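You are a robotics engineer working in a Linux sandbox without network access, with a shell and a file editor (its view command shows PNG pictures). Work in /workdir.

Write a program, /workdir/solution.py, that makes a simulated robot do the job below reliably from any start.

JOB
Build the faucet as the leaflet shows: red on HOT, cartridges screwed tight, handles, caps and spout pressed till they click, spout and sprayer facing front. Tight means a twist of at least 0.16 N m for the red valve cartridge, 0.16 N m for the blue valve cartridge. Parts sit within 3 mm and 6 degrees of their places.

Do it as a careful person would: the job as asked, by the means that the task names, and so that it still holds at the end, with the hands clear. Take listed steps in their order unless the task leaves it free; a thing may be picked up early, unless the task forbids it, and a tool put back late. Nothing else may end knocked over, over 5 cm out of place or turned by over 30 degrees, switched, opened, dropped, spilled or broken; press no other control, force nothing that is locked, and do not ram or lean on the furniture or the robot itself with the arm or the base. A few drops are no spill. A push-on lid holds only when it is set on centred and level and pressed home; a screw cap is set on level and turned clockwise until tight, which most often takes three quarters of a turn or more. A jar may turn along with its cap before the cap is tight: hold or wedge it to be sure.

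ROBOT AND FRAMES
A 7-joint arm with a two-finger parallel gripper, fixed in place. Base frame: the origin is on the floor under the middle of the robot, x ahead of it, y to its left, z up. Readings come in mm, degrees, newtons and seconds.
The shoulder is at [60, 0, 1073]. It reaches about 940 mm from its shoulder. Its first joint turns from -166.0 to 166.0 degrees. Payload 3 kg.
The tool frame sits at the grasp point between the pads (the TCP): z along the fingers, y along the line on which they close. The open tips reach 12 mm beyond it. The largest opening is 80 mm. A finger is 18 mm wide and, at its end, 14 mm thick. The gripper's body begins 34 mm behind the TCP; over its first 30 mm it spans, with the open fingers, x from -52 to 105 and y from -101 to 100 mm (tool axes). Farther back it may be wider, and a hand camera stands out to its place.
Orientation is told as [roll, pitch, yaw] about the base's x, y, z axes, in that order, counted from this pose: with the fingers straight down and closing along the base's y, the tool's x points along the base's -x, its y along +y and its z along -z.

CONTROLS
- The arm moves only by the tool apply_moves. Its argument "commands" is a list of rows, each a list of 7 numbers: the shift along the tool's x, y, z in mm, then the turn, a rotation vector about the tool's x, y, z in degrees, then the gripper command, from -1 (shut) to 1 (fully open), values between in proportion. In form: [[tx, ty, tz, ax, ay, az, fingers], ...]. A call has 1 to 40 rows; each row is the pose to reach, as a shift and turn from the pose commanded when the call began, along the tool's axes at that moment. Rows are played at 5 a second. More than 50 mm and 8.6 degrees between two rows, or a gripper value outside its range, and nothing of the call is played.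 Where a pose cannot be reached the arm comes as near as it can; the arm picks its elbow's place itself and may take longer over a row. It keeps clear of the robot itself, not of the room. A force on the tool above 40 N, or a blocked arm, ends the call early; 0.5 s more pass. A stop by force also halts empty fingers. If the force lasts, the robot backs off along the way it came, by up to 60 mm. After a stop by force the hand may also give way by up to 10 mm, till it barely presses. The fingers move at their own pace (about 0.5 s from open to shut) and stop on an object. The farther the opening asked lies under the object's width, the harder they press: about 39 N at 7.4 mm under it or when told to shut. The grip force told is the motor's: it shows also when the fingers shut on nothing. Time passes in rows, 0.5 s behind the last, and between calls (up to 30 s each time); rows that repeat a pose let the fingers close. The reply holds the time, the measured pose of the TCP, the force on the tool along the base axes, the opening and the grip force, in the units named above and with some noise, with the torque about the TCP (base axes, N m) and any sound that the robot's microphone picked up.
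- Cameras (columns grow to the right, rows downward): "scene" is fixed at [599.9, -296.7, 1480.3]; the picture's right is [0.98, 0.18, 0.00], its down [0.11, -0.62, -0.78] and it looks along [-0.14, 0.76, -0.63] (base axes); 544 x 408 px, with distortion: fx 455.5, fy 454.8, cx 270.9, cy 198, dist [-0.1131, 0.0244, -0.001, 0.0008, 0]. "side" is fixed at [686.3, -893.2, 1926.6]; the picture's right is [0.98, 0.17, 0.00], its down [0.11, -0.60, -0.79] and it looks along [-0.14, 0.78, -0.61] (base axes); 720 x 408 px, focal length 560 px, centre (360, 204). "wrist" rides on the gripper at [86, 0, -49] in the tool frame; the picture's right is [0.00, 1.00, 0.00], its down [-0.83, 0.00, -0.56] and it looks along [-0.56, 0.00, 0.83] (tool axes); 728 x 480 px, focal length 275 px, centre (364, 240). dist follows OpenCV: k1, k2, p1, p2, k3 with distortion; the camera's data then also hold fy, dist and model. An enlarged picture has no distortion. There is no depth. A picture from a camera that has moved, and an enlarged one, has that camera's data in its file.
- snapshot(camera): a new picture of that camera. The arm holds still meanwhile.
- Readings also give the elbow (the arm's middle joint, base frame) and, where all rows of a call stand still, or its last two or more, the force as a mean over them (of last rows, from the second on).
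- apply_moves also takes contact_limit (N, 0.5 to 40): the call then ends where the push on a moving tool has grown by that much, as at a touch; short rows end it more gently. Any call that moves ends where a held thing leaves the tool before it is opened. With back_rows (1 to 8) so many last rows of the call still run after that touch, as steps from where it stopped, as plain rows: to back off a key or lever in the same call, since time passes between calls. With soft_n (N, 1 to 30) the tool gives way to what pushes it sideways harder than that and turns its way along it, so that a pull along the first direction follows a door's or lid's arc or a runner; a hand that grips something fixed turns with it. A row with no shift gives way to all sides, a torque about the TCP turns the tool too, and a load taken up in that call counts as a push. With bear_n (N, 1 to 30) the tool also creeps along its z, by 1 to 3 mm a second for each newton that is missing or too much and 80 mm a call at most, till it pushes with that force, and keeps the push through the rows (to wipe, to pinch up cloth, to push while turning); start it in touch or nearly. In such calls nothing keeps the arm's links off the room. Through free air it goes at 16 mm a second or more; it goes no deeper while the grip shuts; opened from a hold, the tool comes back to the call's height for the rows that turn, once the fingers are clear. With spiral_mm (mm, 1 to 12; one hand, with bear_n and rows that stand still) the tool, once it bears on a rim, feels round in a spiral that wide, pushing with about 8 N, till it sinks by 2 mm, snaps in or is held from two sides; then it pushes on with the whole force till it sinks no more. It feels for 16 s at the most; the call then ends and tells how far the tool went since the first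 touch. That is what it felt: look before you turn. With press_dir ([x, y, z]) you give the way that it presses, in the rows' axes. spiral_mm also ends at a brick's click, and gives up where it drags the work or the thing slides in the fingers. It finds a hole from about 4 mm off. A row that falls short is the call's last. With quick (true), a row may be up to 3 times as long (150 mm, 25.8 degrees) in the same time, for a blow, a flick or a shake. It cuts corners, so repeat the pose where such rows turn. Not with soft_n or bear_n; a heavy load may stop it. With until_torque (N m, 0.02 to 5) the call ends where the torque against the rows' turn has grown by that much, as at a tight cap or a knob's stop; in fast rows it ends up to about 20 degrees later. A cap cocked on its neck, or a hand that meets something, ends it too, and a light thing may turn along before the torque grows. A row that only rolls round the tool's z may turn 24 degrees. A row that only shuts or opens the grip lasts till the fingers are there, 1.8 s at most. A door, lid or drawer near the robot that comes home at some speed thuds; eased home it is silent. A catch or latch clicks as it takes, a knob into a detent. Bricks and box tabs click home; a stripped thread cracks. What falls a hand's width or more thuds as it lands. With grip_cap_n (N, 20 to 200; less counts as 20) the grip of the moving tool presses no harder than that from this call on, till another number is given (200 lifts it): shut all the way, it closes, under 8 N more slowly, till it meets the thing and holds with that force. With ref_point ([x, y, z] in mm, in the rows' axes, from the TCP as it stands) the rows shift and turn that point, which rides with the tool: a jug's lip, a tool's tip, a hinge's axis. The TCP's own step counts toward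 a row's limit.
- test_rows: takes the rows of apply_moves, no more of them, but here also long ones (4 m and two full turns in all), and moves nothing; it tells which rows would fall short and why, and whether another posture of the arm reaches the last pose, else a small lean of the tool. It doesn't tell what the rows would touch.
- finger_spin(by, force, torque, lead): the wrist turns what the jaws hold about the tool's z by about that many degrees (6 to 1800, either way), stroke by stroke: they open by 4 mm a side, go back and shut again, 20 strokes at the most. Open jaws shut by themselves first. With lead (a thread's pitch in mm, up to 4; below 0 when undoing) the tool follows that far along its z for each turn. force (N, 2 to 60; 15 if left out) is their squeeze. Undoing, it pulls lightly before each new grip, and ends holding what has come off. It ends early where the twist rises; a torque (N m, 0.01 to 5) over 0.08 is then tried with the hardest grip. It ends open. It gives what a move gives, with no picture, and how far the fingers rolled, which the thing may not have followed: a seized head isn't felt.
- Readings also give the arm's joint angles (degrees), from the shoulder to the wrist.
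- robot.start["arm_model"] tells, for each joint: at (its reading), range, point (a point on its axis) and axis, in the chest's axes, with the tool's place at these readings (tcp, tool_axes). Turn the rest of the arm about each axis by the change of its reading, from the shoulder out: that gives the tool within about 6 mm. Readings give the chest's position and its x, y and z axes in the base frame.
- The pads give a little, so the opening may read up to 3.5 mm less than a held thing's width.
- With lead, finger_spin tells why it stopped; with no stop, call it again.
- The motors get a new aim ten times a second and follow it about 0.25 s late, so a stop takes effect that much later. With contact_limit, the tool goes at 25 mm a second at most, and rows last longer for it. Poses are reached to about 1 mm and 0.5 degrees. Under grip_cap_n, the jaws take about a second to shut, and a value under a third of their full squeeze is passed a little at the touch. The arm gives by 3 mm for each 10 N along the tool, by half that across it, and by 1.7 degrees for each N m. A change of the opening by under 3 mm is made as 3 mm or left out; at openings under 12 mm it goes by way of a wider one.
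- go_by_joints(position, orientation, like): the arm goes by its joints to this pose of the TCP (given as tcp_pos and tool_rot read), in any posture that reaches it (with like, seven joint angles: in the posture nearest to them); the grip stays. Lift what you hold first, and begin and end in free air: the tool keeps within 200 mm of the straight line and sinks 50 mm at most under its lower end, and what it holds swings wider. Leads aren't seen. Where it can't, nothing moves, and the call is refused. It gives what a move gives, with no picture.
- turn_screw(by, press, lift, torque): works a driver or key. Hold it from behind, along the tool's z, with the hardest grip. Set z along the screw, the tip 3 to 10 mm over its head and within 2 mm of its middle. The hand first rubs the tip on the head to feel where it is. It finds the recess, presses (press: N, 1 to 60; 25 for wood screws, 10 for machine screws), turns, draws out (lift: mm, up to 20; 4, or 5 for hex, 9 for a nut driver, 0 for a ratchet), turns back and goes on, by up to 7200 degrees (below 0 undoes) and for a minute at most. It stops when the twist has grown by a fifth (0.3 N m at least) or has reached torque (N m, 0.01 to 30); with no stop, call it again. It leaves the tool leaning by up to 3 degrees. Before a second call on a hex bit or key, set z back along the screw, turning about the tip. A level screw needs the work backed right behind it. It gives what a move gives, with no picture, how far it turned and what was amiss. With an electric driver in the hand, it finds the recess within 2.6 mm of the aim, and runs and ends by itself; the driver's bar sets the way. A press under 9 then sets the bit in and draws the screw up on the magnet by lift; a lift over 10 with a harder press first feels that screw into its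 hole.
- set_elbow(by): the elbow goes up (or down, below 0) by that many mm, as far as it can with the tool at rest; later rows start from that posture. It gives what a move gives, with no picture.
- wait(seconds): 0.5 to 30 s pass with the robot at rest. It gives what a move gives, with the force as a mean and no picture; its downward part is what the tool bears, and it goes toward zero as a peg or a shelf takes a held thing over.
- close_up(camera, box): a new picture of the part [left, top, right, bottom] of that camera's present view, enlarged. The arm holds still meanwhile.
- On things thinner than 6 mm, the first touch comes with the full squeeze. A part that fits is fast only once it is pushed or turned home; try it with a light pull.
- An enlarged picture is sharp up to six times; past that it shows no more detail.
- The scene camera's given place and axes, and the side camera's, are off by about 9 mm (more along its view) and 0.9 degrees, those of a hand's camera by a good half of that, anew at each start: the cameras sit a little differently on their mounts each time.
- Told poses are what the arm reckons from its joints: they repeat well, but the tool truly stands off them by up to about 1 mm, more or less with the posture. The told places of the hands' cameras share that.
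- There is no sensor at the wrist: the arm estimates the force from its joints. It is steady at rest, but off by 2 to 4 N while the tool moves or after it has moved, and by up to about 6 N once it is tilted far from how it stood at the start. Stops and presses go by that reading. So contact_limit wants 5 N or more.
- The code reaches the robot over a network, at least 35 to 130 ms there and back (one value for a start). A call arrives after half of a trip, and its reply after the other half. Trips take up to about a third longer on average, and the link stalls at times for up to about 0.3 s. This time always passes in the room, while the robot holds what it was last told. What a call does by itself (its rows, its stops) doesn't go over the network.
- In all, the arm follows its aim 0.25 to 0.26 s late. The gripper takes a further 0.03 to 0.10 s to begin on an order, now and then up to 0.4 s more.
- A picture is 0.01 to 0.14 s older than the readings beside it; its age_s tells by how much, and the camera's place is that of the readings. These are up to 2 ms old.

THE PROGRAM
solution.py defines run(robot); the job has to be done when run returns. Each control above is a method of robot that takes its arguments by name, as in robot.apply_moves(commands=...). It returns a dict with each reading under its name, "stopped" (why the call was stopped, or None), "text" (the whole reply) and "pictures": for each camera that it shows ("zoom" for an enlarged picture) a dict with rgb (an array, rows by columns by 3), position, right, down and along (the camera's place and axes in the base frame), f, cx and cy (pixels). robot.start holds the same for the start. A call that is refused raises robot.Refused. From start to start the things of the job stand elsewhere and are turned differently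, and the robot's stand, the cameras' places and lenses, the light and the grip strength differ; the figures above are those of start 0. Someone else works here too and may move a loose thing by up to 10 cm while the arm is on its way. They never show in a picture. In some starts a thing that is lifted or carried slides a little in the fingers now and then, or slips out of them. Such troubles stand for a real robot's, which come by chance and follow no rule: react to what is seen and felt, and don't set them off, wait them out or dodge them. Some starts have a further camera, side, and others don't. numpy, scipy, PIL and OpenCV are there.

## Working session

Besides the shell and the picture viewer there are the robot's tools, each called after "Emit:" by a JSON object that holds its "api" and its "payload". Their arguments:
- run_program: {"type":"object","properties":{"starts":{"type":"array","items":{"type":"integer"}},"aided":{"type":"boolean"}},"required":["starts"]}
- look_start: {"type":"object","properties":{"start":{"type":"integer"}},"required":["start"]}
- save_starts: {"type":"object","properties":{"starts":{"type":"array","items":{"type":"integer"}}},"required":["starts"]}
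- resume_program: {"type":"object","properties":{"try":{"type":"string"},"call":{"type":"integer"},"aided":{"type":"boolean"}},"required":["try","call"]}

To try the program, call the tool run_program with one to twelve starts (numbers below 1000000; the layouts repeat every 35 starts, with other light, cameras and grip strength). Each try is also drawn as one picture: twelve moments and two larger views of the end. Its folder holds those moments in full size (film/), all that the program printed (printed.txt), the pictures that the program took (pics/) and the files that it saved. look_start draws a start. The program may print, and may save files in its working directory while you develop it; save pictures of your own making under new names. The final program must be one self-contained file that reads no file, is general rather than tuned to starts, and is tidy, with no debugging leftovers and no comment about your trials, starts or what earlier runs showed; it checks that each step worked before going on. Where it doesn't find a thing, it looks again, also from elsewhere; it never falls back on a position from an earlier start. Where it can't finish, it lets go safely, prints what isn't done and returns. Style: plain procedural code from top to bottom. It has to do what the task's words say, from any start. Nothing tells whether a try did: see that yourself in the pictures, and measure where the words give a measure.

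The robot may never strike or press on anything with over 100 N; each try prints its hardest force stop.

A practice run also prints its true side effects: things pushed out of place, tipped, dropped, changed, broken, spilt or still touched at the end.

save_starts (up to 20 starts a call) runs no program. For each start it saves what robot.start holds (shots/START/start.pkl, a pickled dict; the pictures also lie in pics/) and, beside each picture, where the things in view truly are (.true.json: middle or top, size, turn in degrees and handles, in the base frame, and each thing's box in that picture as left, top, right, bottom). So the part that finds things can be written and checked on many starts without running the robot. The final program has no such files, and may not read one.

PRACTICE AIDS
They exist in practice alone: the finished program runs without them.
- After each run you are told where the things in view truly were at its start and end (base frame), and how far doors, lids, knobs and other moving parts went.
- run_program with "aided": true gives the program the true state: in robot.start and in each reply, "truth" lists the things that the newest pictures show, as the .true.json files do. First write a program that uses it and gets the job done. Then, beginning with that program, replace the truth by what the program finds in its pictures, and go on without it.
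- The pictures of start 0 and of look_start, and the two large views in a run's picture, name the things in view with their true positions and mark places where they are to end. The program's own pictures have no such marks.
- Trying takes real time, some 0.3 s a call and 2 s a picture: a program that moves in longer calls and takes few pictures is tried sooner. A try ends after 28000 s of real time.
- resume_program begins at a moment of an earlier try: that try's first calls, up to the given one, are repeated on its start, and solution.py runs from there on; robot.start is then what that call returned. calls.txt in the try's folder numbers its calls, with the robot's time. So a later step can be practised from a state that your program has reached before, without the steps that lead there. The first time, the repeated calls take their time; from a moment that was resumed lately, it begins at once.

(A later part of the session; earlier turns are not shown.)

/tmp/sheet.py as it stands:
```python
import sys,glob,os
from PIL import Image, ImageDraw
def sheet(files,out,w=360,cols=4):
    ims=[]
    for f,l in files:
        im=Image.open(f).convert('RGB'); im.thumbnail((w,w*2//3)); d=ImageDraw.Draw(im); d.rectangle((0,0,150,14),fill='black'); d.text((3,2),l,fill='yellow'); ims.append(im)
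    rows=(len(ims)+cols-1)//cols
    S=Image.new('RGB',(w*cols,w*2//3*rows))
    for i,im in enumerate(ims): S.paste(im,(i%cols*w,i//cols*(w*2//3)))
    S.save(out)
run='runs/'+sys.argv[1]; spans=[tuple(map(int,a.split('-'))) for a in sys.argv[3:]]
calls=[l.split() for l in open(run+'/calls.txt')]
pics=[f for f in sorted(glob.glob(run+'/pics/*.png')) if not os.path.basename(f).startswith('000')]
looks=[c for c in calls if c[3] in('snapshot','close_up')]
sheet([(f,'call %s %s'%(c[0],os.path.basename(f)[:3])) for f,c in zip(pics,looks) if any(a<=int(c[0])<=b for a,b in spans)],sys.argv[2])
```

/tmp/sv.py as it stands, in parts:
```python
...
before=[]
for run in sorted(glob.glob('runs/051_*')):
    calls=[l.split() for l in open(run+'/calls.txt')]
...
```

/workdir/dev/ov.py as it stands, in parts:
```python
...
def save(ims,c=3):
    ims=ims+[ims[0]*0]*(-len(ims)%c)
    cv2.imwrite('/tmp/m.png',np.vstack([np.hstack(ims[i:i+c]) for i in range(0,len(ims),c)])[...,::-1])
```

View /tmp/b.png

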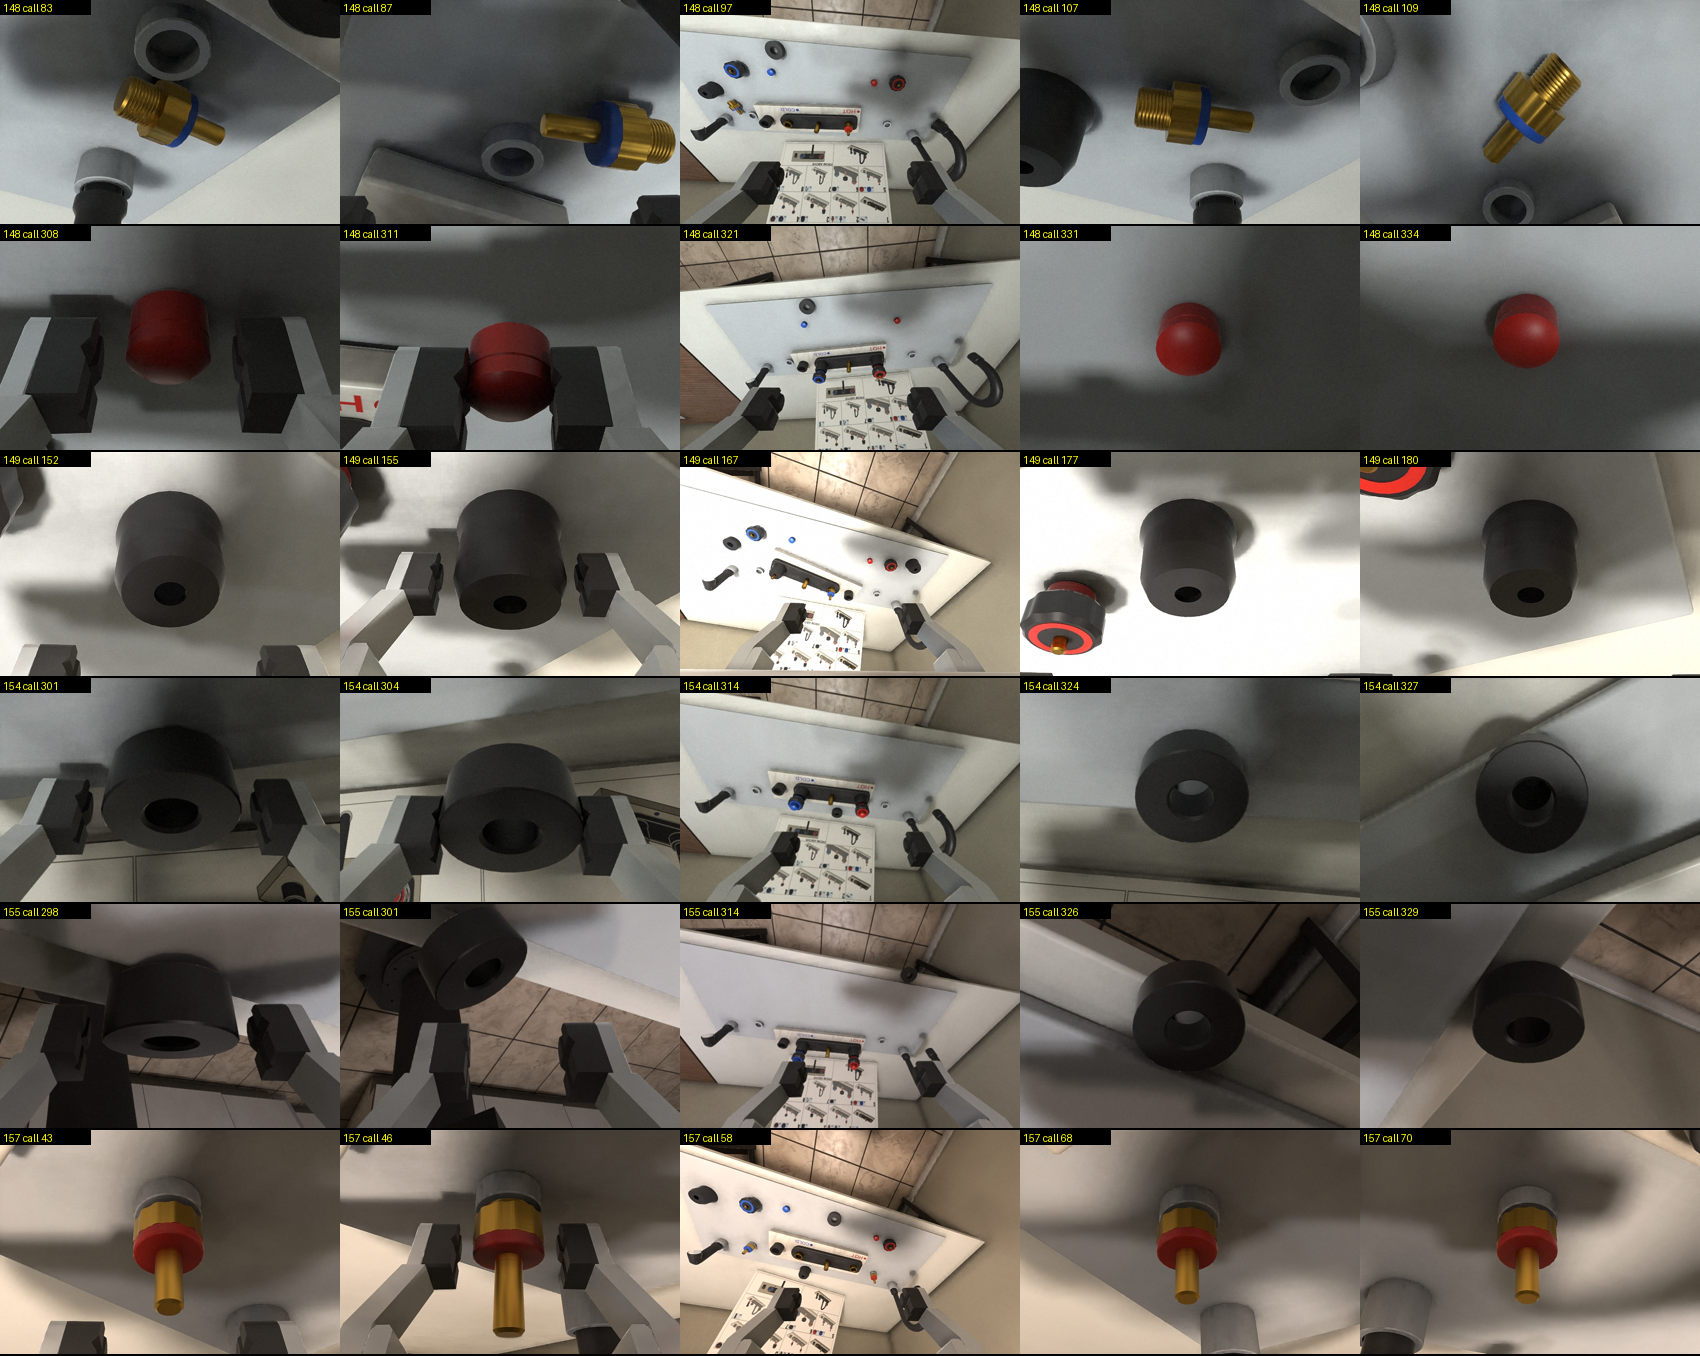

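Emit:
{"api": "run_program", "payload": {"starts": [158,159,160,161,163,164,165,166,167,168,169,170]}}

```text
start 158: the program ran to its end; ended at 781 s after 384 calls; force stops 0; side effects: none; picture: runs/052_start158/film.png
truly, at the start (base frame, mm): faucet body middle [714.0, -10.0, 792.0], turned -91.0 degrees; valve cover middle [567.0, 5.0, 770.0], turned 104.0 degrees; valve cover middle [810.0, -183.0, 770.0], turned -116.0 degrees; spout collar middle [637.0, -330.0, 761.0], turned 45.0 degrees; side sprayer middle [760.0, -351.0, 808.0], turned -91.0 degrees; red valve cartridge middle [759.0, 229.0, 778.0], turned -91.0 degrees; red ringed handle middle [594.0, 217.0, 771.0], turned -91.0 degrees; red index cap middle [581.0, 115.0, 759.0], turned 116.0 degrees; blue valve cartridge middle [750.0, -251.0, 778.0], turned -91.0 degrees; blue ringed handle middle [585.0, -233.0, 771.0], turned -91.0 degrees; blue index cap middle [587.0, -128.0, 759.0], turned -91.0 degrees; gooseneck spout middle [740.0, 340.0, 860.0], turned -91.0 degrees; gray kit board middle [674.0, -10.0, 763.0], turned -91.0 degrees
truly, at the end (base frame, mm): faucet body middle [714.0, -10.0, 792.0], turned -91.0 degrees; valve cover middle [717.0, 125.0, 806.0], turned 133.0 degrees; valve cover middle [713.0, -75.0, 806.0], turned -140.0 degrees; spout collar middle [714.0, 24.0, 797.0], turned 118.0 degrees; side sprayer middle [704.0, -151.0, 830.0], turned -90.0 degrees; red valve cartridge middle [716.0, 125.0, 815.0], turned -146.0 degrees; red ringed handle middle [716.0, 125.0, 844.0], turned -101.0 degrees; red index cap middle [716.0, 125.0, 863.0], turned 116.0 degrees; blue valve cartridge middle [713.0, -75.0, 815.0], turned -47.0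 degrees; blue ringed handle middle [713.0, -75.0, 844.0], turned -71.0 degrees; blue index cap middle [713.0, -75.0, 863.0], turned -85.0 degrees; gooseneck spout middle [658.0, 25.0, 916.0], turned -91.0 degrees; gray kit board middle [675.0, -10.0, 763.0], turned -91.0 degrees

start 159: the program ran to its end; ended at 807 s after 363 calls; force stops 0; side effects: none; picture: runs/052_start159/film.png
truly, at the start (base frame, mm): faucet body middle [416.0, -500.0, 792.0], turned -142.0 degrees; valve cover middle [322.0, -227.0, 770.0], turned -158.0 degrees; valve cover middle [231.0, -783.0, 766.0], turned 36.0 degrees; spout collar middle [270.0, -335.0, 761.0], turned 103.0 degrees; side sprayer middle [142.0, -752.0, 808.0], turned -134.0 degrees; red valve cartridge middle [538.0, -328.0, 778.0], turned -134.0 degrees; red ringed handle middle [409.0, -224.0, 771.0], turned -134.0 degrees; red index cap middle [336.0, -299.0, 759.0], turned -134.0 degrees; blue valve cartridge middle [203.0, -672.0, 778.0], turned -134.0 degrees; blue ringed handle middle [106.0, -563.0, 771.0], turned -122.0 degrees; blue index cap middle [168.0, -471.0, 759.0], turned -134.0 degrees; gooseneck spout middle [600.0, -234.0, 860.0], turned -134.0 degrees; gray kit board middle [313.0, -444.0, 763.0], turned -134.0 degrees
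truly, at the end (base frame, mm): faucet body middle [416.0, -500.0, 792.0], turned -142.0 degrees; valve cover middle [523.0, -416.0, 806.0], turned -159.0 degrees; valve cover middle [229.0, -877.0, 758.0], turned 17.0 degrees; spout collar middle [270.0, -335.0, 761.0], turned 103.0 degrees; side sprayer middle [142.0, -752.0, 808.0], turned -134.0 degrees; red valve cartridge middle [522.0, -416.0, 815.0], turned 141.0 degrees; red ringed handle middle [409.0, -224.0, 771.0], turned -134.0 degrees; red index cap middle [336.0, -299.0, 759.0], turned -134.0 degrees; blue valve cartridge middle [364.0, -540.0, 815.0], turned -29.0 degrees; blue ringed handle middle [106.0, -563.0, 771.0], turned -122.0 degrees; blue index cap middle [168.0, -471.0, 759.0], turned -134.0 degrees; gooseneck spout middle [600.0, -234.0, 860.0], turned -135.0 degrees; gray kit board middle [313.0, -444.0, 763.0], turned -134.0 degrees
Stopped: the hand has no way to move the valve cover. Not done: valve cover, red handle, blue handle, red cap, blue cap, spout collar, spout, sprayer

start 160: the program ran to its end; ended at 841 s after 397 calls; force stops 0; side effects: none; picture: runs/052_start160/film.png
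truly, at the start (base frame, mm): faucet body middle [615.0, -122.0, 792.0], turned -95.0 degrees; valve cover middle [676.0, 107.0, 770.0], turned 155.0 degrees; valve cover middle [713.0, -391.0, 763.0], turned 19.0 degrees; spout collar middle [352.0, -209.0, 759.0], turned -106.0 degrees; side sprayer middle [616.0, -477.0, 808.0], turned -90.0 degrees; red valve cartridge middle [594.0, 122.0, 767.0], turned 108.0 degrees; red ringed handle middle [446.0, 99.0, 771.0], turned -58.0 degrees; red index cap middle [438.0, -17.0, 759.0], turned -90.0 degrees; blue valve cartridge middle [604.0, -377.0, 778.0], turned -90.0 degrees; blue ringed handle middle [439.0, -362.0, 771.0], turned -90.0 degrees; blue index cap middle [439.0, -257.0, 759.0], turned -90.0 degrees; gooseneck spout middle [582.0, 214.0, 860.0], turned -90.0 degrees; gray kit board middle [524.0, -137.0, 763.0], turned -90.0 degrees
truly, at the end (base frame, mm): faucet body middle [614.0, -122.0, 792.0], turned -95.0 degrees; valve cover middle [625.0, 12.0, 806.0], turned 165.0 degrees; valve cover middle [609.0, -187.0, 806.0], turned 58.0 degrees; spout collar middle [618.0, -86.0, 797.0], turned -170.0 degrees; side sprayer middle [595.0, -261.0, 830.0], turned -94.0 degrees; red ringed handle middle [625.0, 13.0, 844.0], turned -74.0 degrees; red index cap middle [625.0, 13.0, 863.0], turned -84.0 degrees; blue valve cartridge middle [609.0, -187.0, 815.0], turned -61.0 degrees; blue ringed handle middle [609.0, -187.0, 844.0], turned -65.0 degrees; blue index cap middle [609.0, -187.0, 863.0], turned -75.0 degrees; gooseneck spout middle [561.0, -82.0, 916.0], turned -95.0 degrees; gray kit board middle [524.0, -137.0, 763.0], turned -90.0 degrees

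start 161: the program ran to its end; ended at 953 s after 473 calls; force stops 0; side effects: none; picture: runs/052_start161/film.png
truly, at the start (base frame, mm): faucet body middle [599.0, -408.0, 792.0], turned -136.0 degrees; valve cover middle [806.0, -194.0, 770.0], turned -34.0 degrees; valve cover middle [467.0, -325.0, 770.0], turned -176.0 degrees; spout collar middle [310.0, -522.0, 761.0], turned -37.0 degrees; side sprayer middle [392.0, -682.0, 808.0], turned -136.0 degrees; red valve cartridge middle [799.0, -269.0, 778.0], turned -136.0 degrees; red ringed handle middle [670.0, -174.0, 771.0], turned 61.0 degrees; red index cap middle [598.0, -235.0, 759.0], turned -136.0 degrees; blue valve cartridge middle [448.0, -634.0, 766.0], turned -32.0 degrees; blue ringed handle middle [351.0, -475.0, 771.0], turned -136.0 degrees; blue index cap middle [409.0, -425.0, 759.0], turned -79.0 degrees; gooseneck spout middle [864.0, -177.0, 860.0], turned -136.0 degrees
truly, at the end (base frame, mm): faucet body middle [599.0, -408.0, 792.0], turned -136.0 degrees; valve cover middle [695.0, -312.0, 806.0], turned -134.0 degrees; valve cover middle [552.0, -454.0, 806.0], turned -156.0 degrees; spout collar middle [624.0, -383.0, 797.0], turned 28.0 degrees; side sprayer middle [494.0, -500.0, 830.0], turned -136.0 degrees; red valve cartridge middle [696.0, -313.0, 815.0], turned -156.0 degrees; red ringed handle middle [696.0, -313.0, 844.0], turned -137.0 degrees; red index cap middle [696.0, -313.0, 863.0], turned -137.0 degrees; blue valve cartridge middle [553.0, -453.0, 815.0], turned 177.0 degrees; blue ringed handle middle [553.0, -453.0, 844.0], turned -91.0 degrees; blue index cap middle [553.0, -453.0, 863.0], turned -69.0 degrees; gooseneck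 spout middle [585.0, -342.0, 916.0], turned -136.0 degrees; gray kit board middle [571.0, -379.0, 763.0], turned -136.0 degrees

start 163: the program ran to its end; ended at 734 s after 363 calls; force stops 0; side effects: none; picture: runs/052_start163/film.png
truly, at the start (base frame, mm): faucet body middle [496.0, 435.0, 792.0], turned -45.0 degrees; valve cover middle [458.0, 316.0, 770.0], turned 38.0 degrees; valve cover middle [417.0, 238.0, 770.0], turned 31.0 degrees; spout collar middle [259.0, 426.0, 761.0], turned -56.0 degrees; side sprayer middle [772.0, 230.0, 808.0], turned -45.0 degrees; red valve cartridge middle [356.0, 634.0, 778.0], turned -45.0 degrees; red ringed handle middle [249.0, 508.0, 771.0], turned -45.0 degrees; red index cap middle [322.0, 433.0, 759.0], turned -45.0 degrees; blue valve cartridge middle [693.0, 293.0, 778.0], turned -45.0 degrees; blue ringed handle middle [565.0, 188.0, 771.0], turned -45.0 degrees; blue index cap middle [491.0, 262.0, 759.0], turned -45.0 degrees; gooseneck spout middle [263.0, 698.0, 860.0], turned -46.0 degrees
truly, at the end (base frame, mm): faucet body middle [496.0, 435.0, 792.0], turned -45.0 degrees; valve cover middle [401.0, 532.0, 806.0], turned 53.0 degrees; valve cover middle [542.0, 389.0, 806.0], turned 23.0 degrees; spout collar middle [471.0, 460.0, 797.0], turned -23.0 degrees; side sprayer middle [589.0, 330.0, 830.0], turned -44.0 degrees; red valve cartridge middle [401.0, 531.0, 815.0], turned -100.0 degrees; red ringed handle middle [401.0, 531.0, 844.0], turned -55.0 degrees; red index cap middle [401.0, 531.0, 863.0], turned -44.0 degrees; blue valve cartridge middle [541.0, 389.0, 815.0], turned -4.0 degrees; blue ringed handle middle [541.0, 389.0, 844.0],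 turned -25.0 degrees; blue index cap middle [541.0, 389.0, 863.0], turned -35.0 degrees; gooseneck spout middle [430.0, 420.0, 916.0], turned -46.0 degrees; gray kit board middle [467.0, 407.0, 763.0], turned -45.0 degrees

start 164: the program ran to its end; ended at 757 s after 368 calls; force stops 0; side effects: none; picture: runs/052_start164/film.png
truly, at the start (base frame, mm): faucet body middle [598.0, -383.0, 792.0], turned -151.0 degrees; valve cover middle [644.0, -51.0, 770.0], turned -158.0 degrees; valve cover middle [295.0, -382.0, 770.0], turned -45.0 degrees; spout collar middle [378.0, -524.0, 761.0], turned 101.0 degrees; side sprayer middle [364.0, -662.0, 808.0], turned -134.0 degrees; red valve cartridge middle [760.0, -238.0, 778.0], turned -134.0 degrees; red ringed handle middle [624.0, -144.0, 771.0], turned -72.0 degrees; red index cap middle [558.0, -209.0, 759.0], turned -134.0 degrees; blue valve cartridge middle [425.0, -582.0, 778.0], turned -134.0 degrees; blue ringed handle middle [317.0, -456.0, 771.0], turned -134.0 degrees; blue index cap middle [391.0, -380.0, 759.0], turned -134.0 degrees; gooseneck spout middle [823.0, -145.0, 860.0], turned -135.0 degrees; gray kit board middle [535.0, -354.0, 763.0], turned -134.0 degrees
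truly, at the end (base frame, mm): faucet body middle [598.0, -383.0, 792.0], turned -151.0 degrees; valve cover middle [716.0, -317.0, 806.0], turned -178.0 degrees; valve cover middle [541.0, -414.0, 806.0], turned -15.0 degrees; spout collar middle [628.0, -366.0, 797.0], turned -179.0 degrees; side sprayer middle [472.0, -444.0, 830.0], turned -151.0 degrees; red valve cartridge middle [716.0, -316.0, 815.0], turned 177.0 degrees; red ringed handle middle [716.0, -316.0, 844.0], turned -82.0 degrees; red index cap middle [716.0, -316.0, 863.0], turned -139.0 degrees; blue valve cartridge middle [541.0, -414.0, 815.0], turned -89.0 degrees; blue ringed handle middle [541.0, -414.0, 844.0], turned -114.0 degrees; blue index cap middle [541.0, -414.0, 863.0], turned -121.0 degrees; gooseneck spout middle [601.0, -316.0, 916.0], turned -151.0 degrees; gray kit board middle [536.0, -354.0, 763.0], turned -134.0 degrees

start 165: the program ran to its end; ended at 833 s after 423 calls; force stops 0; side effects: none; picture: runs/052_start165/film.png
truly, at the start (base frame, mm): faucet body middle [420.0, 521.0, 792.0], turned -45.0 degrees; valve cover middle [112.0, 657.0, 770.0], turned -131.0 degrees; valve cover middle [495.0, 604.0, 770.0], turned 95.0 degrees; spout collar middle [401.0, 696.0, 761.0], turned 149.0 degrees; side sprayer middle [698.0, 319.0, 808.0], turned -45.0 degrees; red valve cartridge middle [278.0, 719.0, 778.0], turned -45.0 degrees; red ringed handle middle [173.0, 591.0, 771.0], turned -45.0 degrees; red index cap middle [247.0, 517.0, 759.0], turned -45.0 degrees; blue valve cartridge middle [617.0, 359.0, 767.0], turned -141.0 degrees; blue ringed handle middle [499.0, 268.0, 771.0], turned 54.0 degrees; blue index cap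 middle [417.0, 348.0, 759.0], turned -45.0 degrees; gooseneck spout middle [185.0, 782.0, 860.0], turned -45.0 degrees
truly, at the end (base frame, mm): faucet body middle [420.0, 521.0, 792.0], turned -45.0 degrees; valve cover middle [466.0, 475.0, 806.0], turned -130.0 degrees; valve cover middle [324.0, 616.0, 806.0], turned 110.0 degrees; spout collar middle [396.0, 545.0, 797.0], turned -131.0 degrees; side sprayer middle [514.0, 417.0, 830.0], turned -44.0 degrees; red valve cartridge middle [324.0, 616.0, 815.0], turned -95.0 degrees; red ringed handle middle [324.0, 616.0, 844.0], turned -55.0 degrees; red index cap middle [324.0, 616.0, 863.0], turned -50.0 degrees; blue valve cartridge middle [466.0, 475.0, 815.0], turned -140.0 degrees; blue ringed handle middle [466.0, 475.0, 844.0], turned 74.0 degrees; blue index cap middle [466.0, 475.0, 863.0], turned -40.0 degrees; gooseneck spout middle [355.0, 506.0, 916.0], turned -45.0 degrees; gray kit board middle [392.0, 493.0, 763.0], turned -45.0 degrees

start 166: the program ran to its end; ended at 1154 s after 477 calls; force stops 0; side effects: wj tap spout on the floor; picture: runs/052_start166/film.png
truly, at the start (base frame, mm): faucet body middle [390.0, 517.0, 792.0], turned 70.0 degrees; valve cover middle [249.0, 660.0, 770.0], turned -90.0 degrees; valve cover middle [426.0, 250.0, 770.0], turned -171.0 degrees; spout collar middle [91.0, 604.0, 761.0], turned -133.0 degrees; side sprayer middle [707.0, 325.0, 808.0], turned -44.0 degrees; red valve cartridge middle [285.0, 723.0, 778.0], turned -44.0 degrees; red ringed handle middle [180.0, 595.0, 771.0], turned -44.0 degrees; red index cap middle [223.0, 572.0, 759.0], turned 77.0 degrees; blue valve cartridge middle [631.0,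 359.0, 767.0], turned -67.0 degrees; blue ringed handle middle [501.0, 279.0, 771.0], turned -44.0 degrees; blue index cap middle [450.0, 331.0, 759.0], turned -122.0 degrees; gooseneck spout middle [191.0, 785.0, 860.0], turned -45.0 degrees; gray kit board middle [400.0, 498.0, 763.0], turned -44.0 degrees
truly, at the end (base frame, mm): faucet body middle [390.0, 517.0, 792.0], turned 70.0 degrees; valve cover middle [413.0, 579.0, 806.0], turned -120.0 degrees; valve cover middle [343.0, 391.0, 806.0], turned -151.0 degrees; spout collar middle [378.0, 485.0, 797.0], turned 138.0 degrees; side sprayer middle [707.0, 325.0, 808.0], turned -44.0 degrees; red valve cartridge middle [344.0, 391.0, 815.0], turned -110.0 degrees; red ringed handle middle [344.0, 391.0, 844.0], turned -118.0 degrees; red index cap middle [344.0, 391.0, 863.0], turned 57.0 degrees; blue valve cartridge middle [413.0, 578.0, 815.0], turned -30.0 degrees; blue ringed handle middle [413.0, 578.0, 844.0], turned -20.0 degrees; blue index cap middle [413.0, 578.0, 863.0], turned -72.0 degrees; gooseneck spout middle [-33.0, 750.0, 13.0], turned 29.0 degrees; gray kit board middle [400.0, 498.0, 763.0], turned -44.0 degrees
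Stopped: the spout is not to be seen. Not done: spout, sprayer

start 167: the program ran to its end; ended at 833 s after 393 calls; force stops 0; side effects: none; picture: runs/052_start167/film.png
truly, at the start (base frame, mm): faucet body middle [594.0, -116.0, 792.0], turned 88.0 degrees; valve cover middle [457.0, 190.0, 770.0], turned -11.0 degrees; valve cover middle [601.0, -462.0, 770.0], turned -80.0 degrees; spout collar middle [428.0, -104.0, 761.0], turned 106.0 degrees; side sprayer middle [667.0, -457.0, 808.0], turned -92.0 degrees; red valve cartridge middle [675.0, 123.0, 778.0], turned -92.0 degrees; red ringed handle middle [510.0, 114.0, 771.0], turned -92.0 degrees; red index cap middle [512.0, 32.0, 759.0], turned -95.0 degrees; blue valve cartridge middle [658.0, -357.0, 778.0], turned -92.0 degrees; blue ringed handle middle [494.0, -336.0, 771.0], turned -92.0 degrees; blue index cap middle [501.0, -260.0, 759.0], turned 137.0 degrees; gooseneck spout middle [659.0, 234.0, 860.0], turned -92.0 degrees; gray kit board middle [587.0, -114.0, 763.0], turned -92.0 degrees
truly, at the end (base frame, mm): faucet body middle [593.0, -116.0, 792.0], turned 88.0 degrees; valve cover middle [594.0, -51.0, 806.0], turned -20.0 degrees; valve cover middle [588.0, -252.0, 806.0], turned -24.0 degrees; spout collar middle [591.0, -151.0, 797.0], turned -174.0 degrees; side sprayer middle [606.0, 24.0, 830.0], turned 89.0 degrees; red valve cartridge middle [589.0, -251.0, 815.0], turned 173.0 degrees; red ringed handle middle [589.0, -251.0, 844.0], turned -117.0 degrees; red index cap middle [589.0, -251.0, 863.0], turned -108.0 degrees; blue valve cartridge middle [595.0, -51.0, 815.0], turned -20.0 degrees; blue ringed handle middle [595.0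, -51.0, 844.0], turned -92.0 degrees; blue index cap middle [595.0, -51.0, 863.0], turned 112.0 degrees; gooseneck spout middle [649.0, -153.0, 916.0], turned 88.0 degrees; gray kit board middle [587.0, -114.0, 763.0], turned -92.0 degrees

start 168: the program ran to its end; ended at 770 s after 387 calls; force stops 0; side effects: none; picture: runs/052_start168/film.png
truly, at the start (base frame, mm): faucet body middle [382.0, 555.0, 792.0], turned -45.0 degrees; valve cover middle [244.0, 516.0, 770.0], turned 146.0 degrees; valve cover middle [508.0, 362.0, 770.0], turned -52.0 degrees; spout collar middle [443.0, 668.0, 761.0], turned 135.0 degrees; side sprayer middle [660.0, 353.0, 808.0], turned -45.0 degrees; red valve cartridge middle [239.0, 752.0, 778.0], turned -45.0 degrees; red ringed handle middle [134.0, 624.0, 771.0], turned -45.0 degrees; red index cap middle [189.0, 544.0, 759.0], turned 56.0 degrees; blue valve cartridge middle [580.0, 414.0, 778.0], turned -45.0 degrees; blue ringed handle middle [454.0, 308.0, 771.0], turned -45.0 degrees; blue index cap middle [396.0, 348.0, 759.0], turned 50.0 degrees; gooseneck spout middle [146.0, 815.0, 860.0], turned -45.0 degrees; gray kit board middle [353.0, 526.0, 763.0], turned -45.0 degrees
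truly, at the end (base frame, mm): faucet body middle [381.0, 554.0, 792.0], turned -45.0 degrees; valve cover middle [284.0, 649.0, 806.0], turned 131.0 degrees; valve cover middle [427.0, 509.0, 806.0], turned -82.0 degrees; spout collar middle [356.0, 578.0, 797.0], turned 175.0 degrees; side sprayer middle [475.0, 450.0, 830.0], turned -45.0 degrees; red valve cartridge middle [285.0, 649.0, 815.0], turned -132.0 degrees; red ringed handle middle [285.0, 649.0, 845.0], turned -54.0 degrees; red index cap middle [285.0, 649.0, 863.0], turned 50.0 degrees; blue valve cartridge middle [427.0, 508.0, 815.0], turned 15.0 degrees; blue ringed handle middle [427.0, 508.0, 844.0], turned -29.0 degrees; blue index cap middle [427.0, 508.0, 863.0], turned 63.0 degrees; gooseneck spout middle [316.0, 538.0, 916.0], turned -44.0 degrees; gray kit board middle [354.0, 526.0, 763.0], turned -45.0 degrees

start 169: the program ran to its end; ended at 758 s after 373 calls; force stops 0; side effects: none; picture: runs/052_start169/film.png
truly, at the start (base frame, mm): faucet body middle [413.0, 465.0, 792.0], turned 145.0 degrees; valve cover middle [186.0, 397.0, 770.0], turned 153.0 degrees; valve cover middle [251.0, 361.0, 770.0], turned -11.0 degrees; spout collar middle [339.0, 349.0, 761.0], turned -133.0 degrees; side sprayer middle [651.0, 260.0, 808.0], turned -45.0 degrees; red valve cartridge middle [234.0, 664.0, 778.0], turned -45.0 degrees; red ringed handle middle [128.0, 537.0, 771.0], turned -45.0 degrees; red index cap middle [154.0, 486.0, 759.0], turned 35.0 degrees; blue valve cartridge middle [572.0, 323.0, 778.0], turned -45.0 degrees; blue ringed handle middle [430.0, 227.0, 771.0], turned -17.0 degrees; blue index cap middle [370.0, 292.0,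 759.0], turned -45.0 degrees; gooseneck spout middle [142.0, 728.0, 860.0], turned -46.0 degrees; gray kit board middle [346.0, 437.0, 763.0], turned -45.0 degrees
truly, at the end (base frame, mm): faucet body middle [413.0, 465.0, 792.0], turned 145.0 degrees; valve cover middle [360.0, 503.0, 806.0], turned 152.0 degrees; valve cover middle [522.0, 386.0, 806.0], turned 1.0 degrees; spout collar middle [441.0, 444.0, 797.0], turned -179.0 degrees; side sprayer middle [303.0, 553.0, 830.0], turned 145.0 degrees; red valve cartridge middle [523.0, 386.0, 815.0], turned -111.0 degrees; red ringed handle middle [523.0, 386.0, 844.0], turned -89.0 degrees; red index cap middle [523.0, 386.0, 863.0], turned -5.0 degrees; blue valve cartridge middle [360.0, 502.0, 815.0], turned 16.0 degrees; blue ringed handle middle [360.0, 502.0, 844.0], turned 13.0 degrees; blue index cap middle [360.0, 502.0, 863.0], turned -30.0 degrees; gooseneck spout middle [474.0, 491.0, 916.0], turned 145.0 degrees; gray kit board middle [347.0, 437.0, 763.0], turned -45.0 degrees

start 170: the program ran to its end; ended at 826 s after 421 calls; force stops 0; side effects: none; picture: runs/052_start170/film.png
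truly, at the start (base frame, mm): faucet body middle [402.0, 479.0, 792.0], turned -45.0 degrees; valve cover middle [162.0, 833.0, 770.0], turned 87.0 degrees; valve cover middle [759.0, 285.0, 770.0], turned -45.0 degrees; spout collar middle [555.0, 187.0, 761.0], turned -124.0 degrees; side sprayer middle [679.0, 276.0, 808.0], turned -45.0 degrees; red valve cartridge middle [260.0, 677.0, 778.0], turned -45.0 degrees; red ringed handle middle [154.0, 549.0, 771.0], turned -45.0 degrees; red index cap middle [228.0, 475.0, 759.0], turned -45.0 degrees; blue valve cartridge middle [600.0, 338.0, 778.0], turned -45.0 degrees; blue ringed handle middle [473.0, 232.0, 771.0], turned -45.0 degrees; blue index cap middle [426.0, 270.0, 759.0], turned 136.0 degrees; gooseneck spout middle [167.0, 740.0, 860.0], turned -45.0 degrees
truly, at the end (base frame, mm): faucet body middle [401.0, 479.0, 792.0], turned -45.0 degrees; valve cover middle [307.0, 575.0, 806.0], turned 63.0 degrees; valve cover middle [447.0, 433.0, 806.0], turned 0.0 degrees; spout collar middle [377.0, 504.0, 797.0], turned -61.0 degrees; side sprayer middle [495.0, 374.0, 830.0], turned -45.0 degrees; red valve cartridge middle [306.0, 574.0, 815.0], turned -79.0 degrees; red ringed handle middle [306.0, 574.0, 844.0], turned -60.0 degrees; red index cap middle [306.0, 574.0, 863.0], turned -35.0 degrees; blue valve cartridge middle [447.0, 433.0, 815.0], turned 16.0 degrees; blue ringed handle middle [447.0, 433.0, 844.0], turned -10.0 degrees; blue index cap middle [447.0, 433.0, 863.0], turned 147.0 degrees; gooseneck spout middle [337.0, 463.0, 916.0], turned -45.0 degrees; gray kit board middle [374.0, 451.0, 763.0], turned -45.0 degrees
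```

```bash
cd /workdir && sed -i "s#runs/051_\*#runs/052_*#" /tmp/sv.py && python3 /tmp/sv.py
```

```text
052_start158 108 108 spins 6 []
052_start159 129 129 spins 6 [(150, 158, '429.7'), (173, 177, '465.7'), (192, 197, '502.9'), (212, 216, '538.9'), (230, 235, '572.6'), (249, 254, '606.0'), (268, 272, '640.1'), (286, 291, '673.8'), (305, 309, '708.9'), (323, 327, '741.2'), (342, 347, '775.0')]
052_start160 117 117 spins 6 []
052_start161 132 132 spins 6 [(88, 98, '261.3'), (229, 238, '591.5')]
052_start163 108 108 spins 6 []
052_start164 108 108 spins 6 []
052_start165 114 114 spins 6 []
052_start166 162 162 spins 6 [(176, 184, '478.6'), (348, 354, '749.7'), (380, 382, '840.5')]
052_start167 117 117 spins 6 [(255, 263, '620.0')]
052_start168 108 108 spins 6 []
052_start169 108 108 spins 6 []
052_start170 119 119 spins 6 []
```

View /workdir/runs/052_start159/film.png

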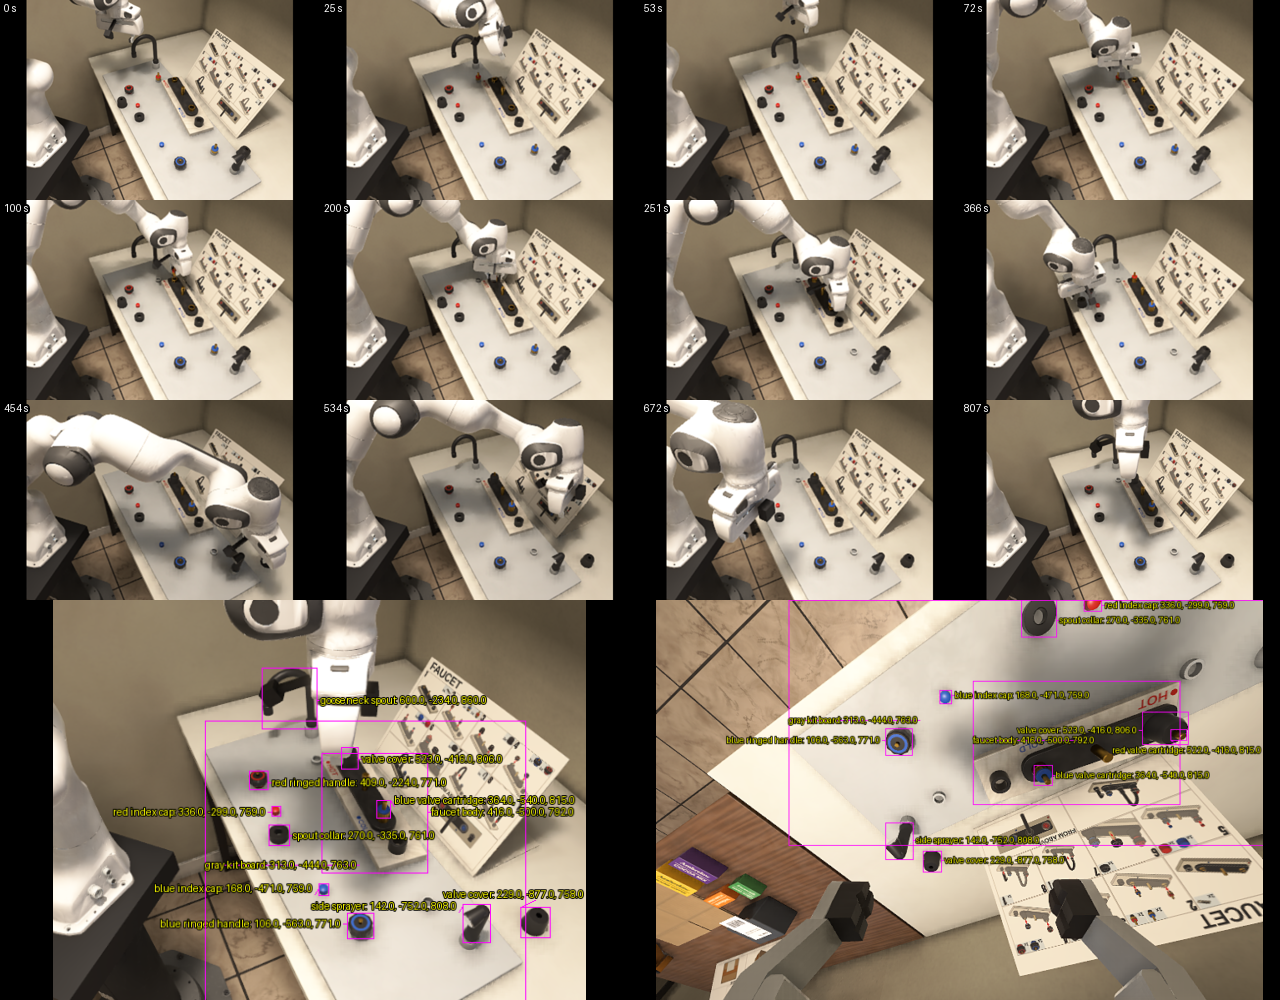

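View /workdir/runs/052_start166/film.png

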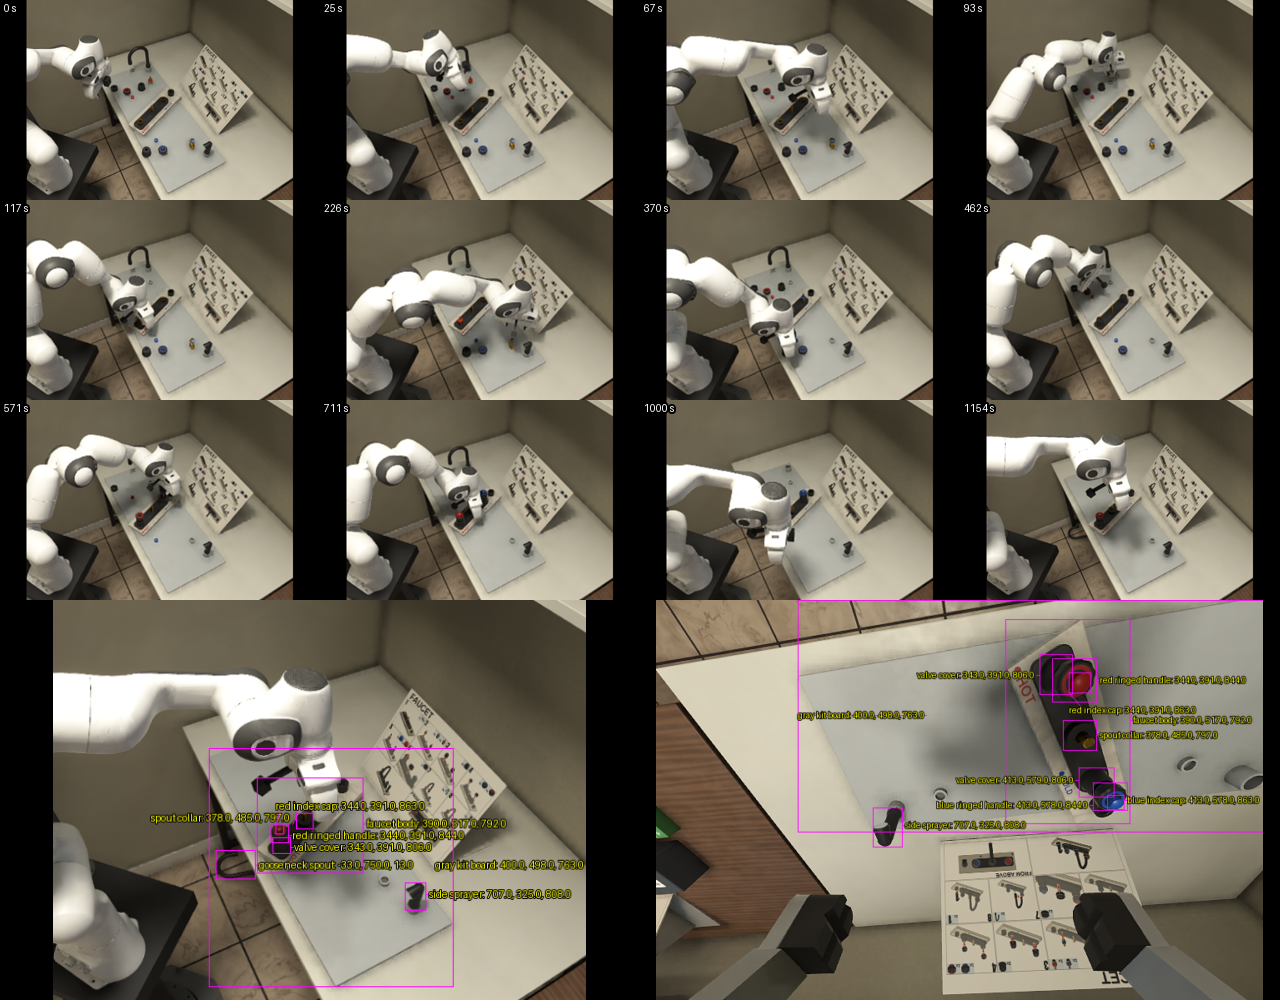

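```bash
cd /workdir && sed -n '138,158p' runs/052_start159/calls.txt | awk '{printf "%s:%s:%s ", $1,$2,substr($4,1,5)}'; echo; sed -n '334,356p' runs/052_start166/calls.txt | awk '{printf "%s:%s:%s ", $1,$2,substr($4,1,5)}'; python3 /tmp/sheet.py 052_start159 /tmp/a.png 140-160 168-175; python3 /tmp/sheet.py 052_start166 /tmp/b.png 336-366; python3 -c "
from PIL import Image
a,b=Image.open('/tmp/a.png'),Image.open('/tmp/b.png'); S=Image.new('RGB',(a.width,a.height+b.height)); S.paste(a,(0,0)); S.paste(b,(0,a.height)); S.save('/tmp/c.png')"
```

```text
138:394.2:apply 139:395.3:apply 140:396.9:apply 141:396.9:close 142:398.1:apply 143:402.1:apply 144:402.1:close 145:407.9:apply 146:408.0:close 147:409.8:apply 148:415.1:apply 149:417.1:apply 150:417.2:close 151:418.2:apply 152:419.9:apply 153:421.9:apply 154:423.8:apply 155:425.5:apply 156:426.7:apply 157:429.7:apply 158:429.7:snaps 
334:714.3:close 335:715.5:apply 336:720.0:apply 337:720.1:close 338:723.5:apply 339:723.6:close 340:727.0:apply 341:731.6:apply 342:731.7:close 343:732.8:apply 344:735.0:apply 345:735.1:close 346:736.4:apply 347:738.4:apply 348:738.5:close 349:741.4:apply 350:742.4:apply 351:743.8:apply 352:748.4:apply 353:749.6:set_e 354:749.7:snaps 355:752.5:apply 356:752.6:snaps 
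```

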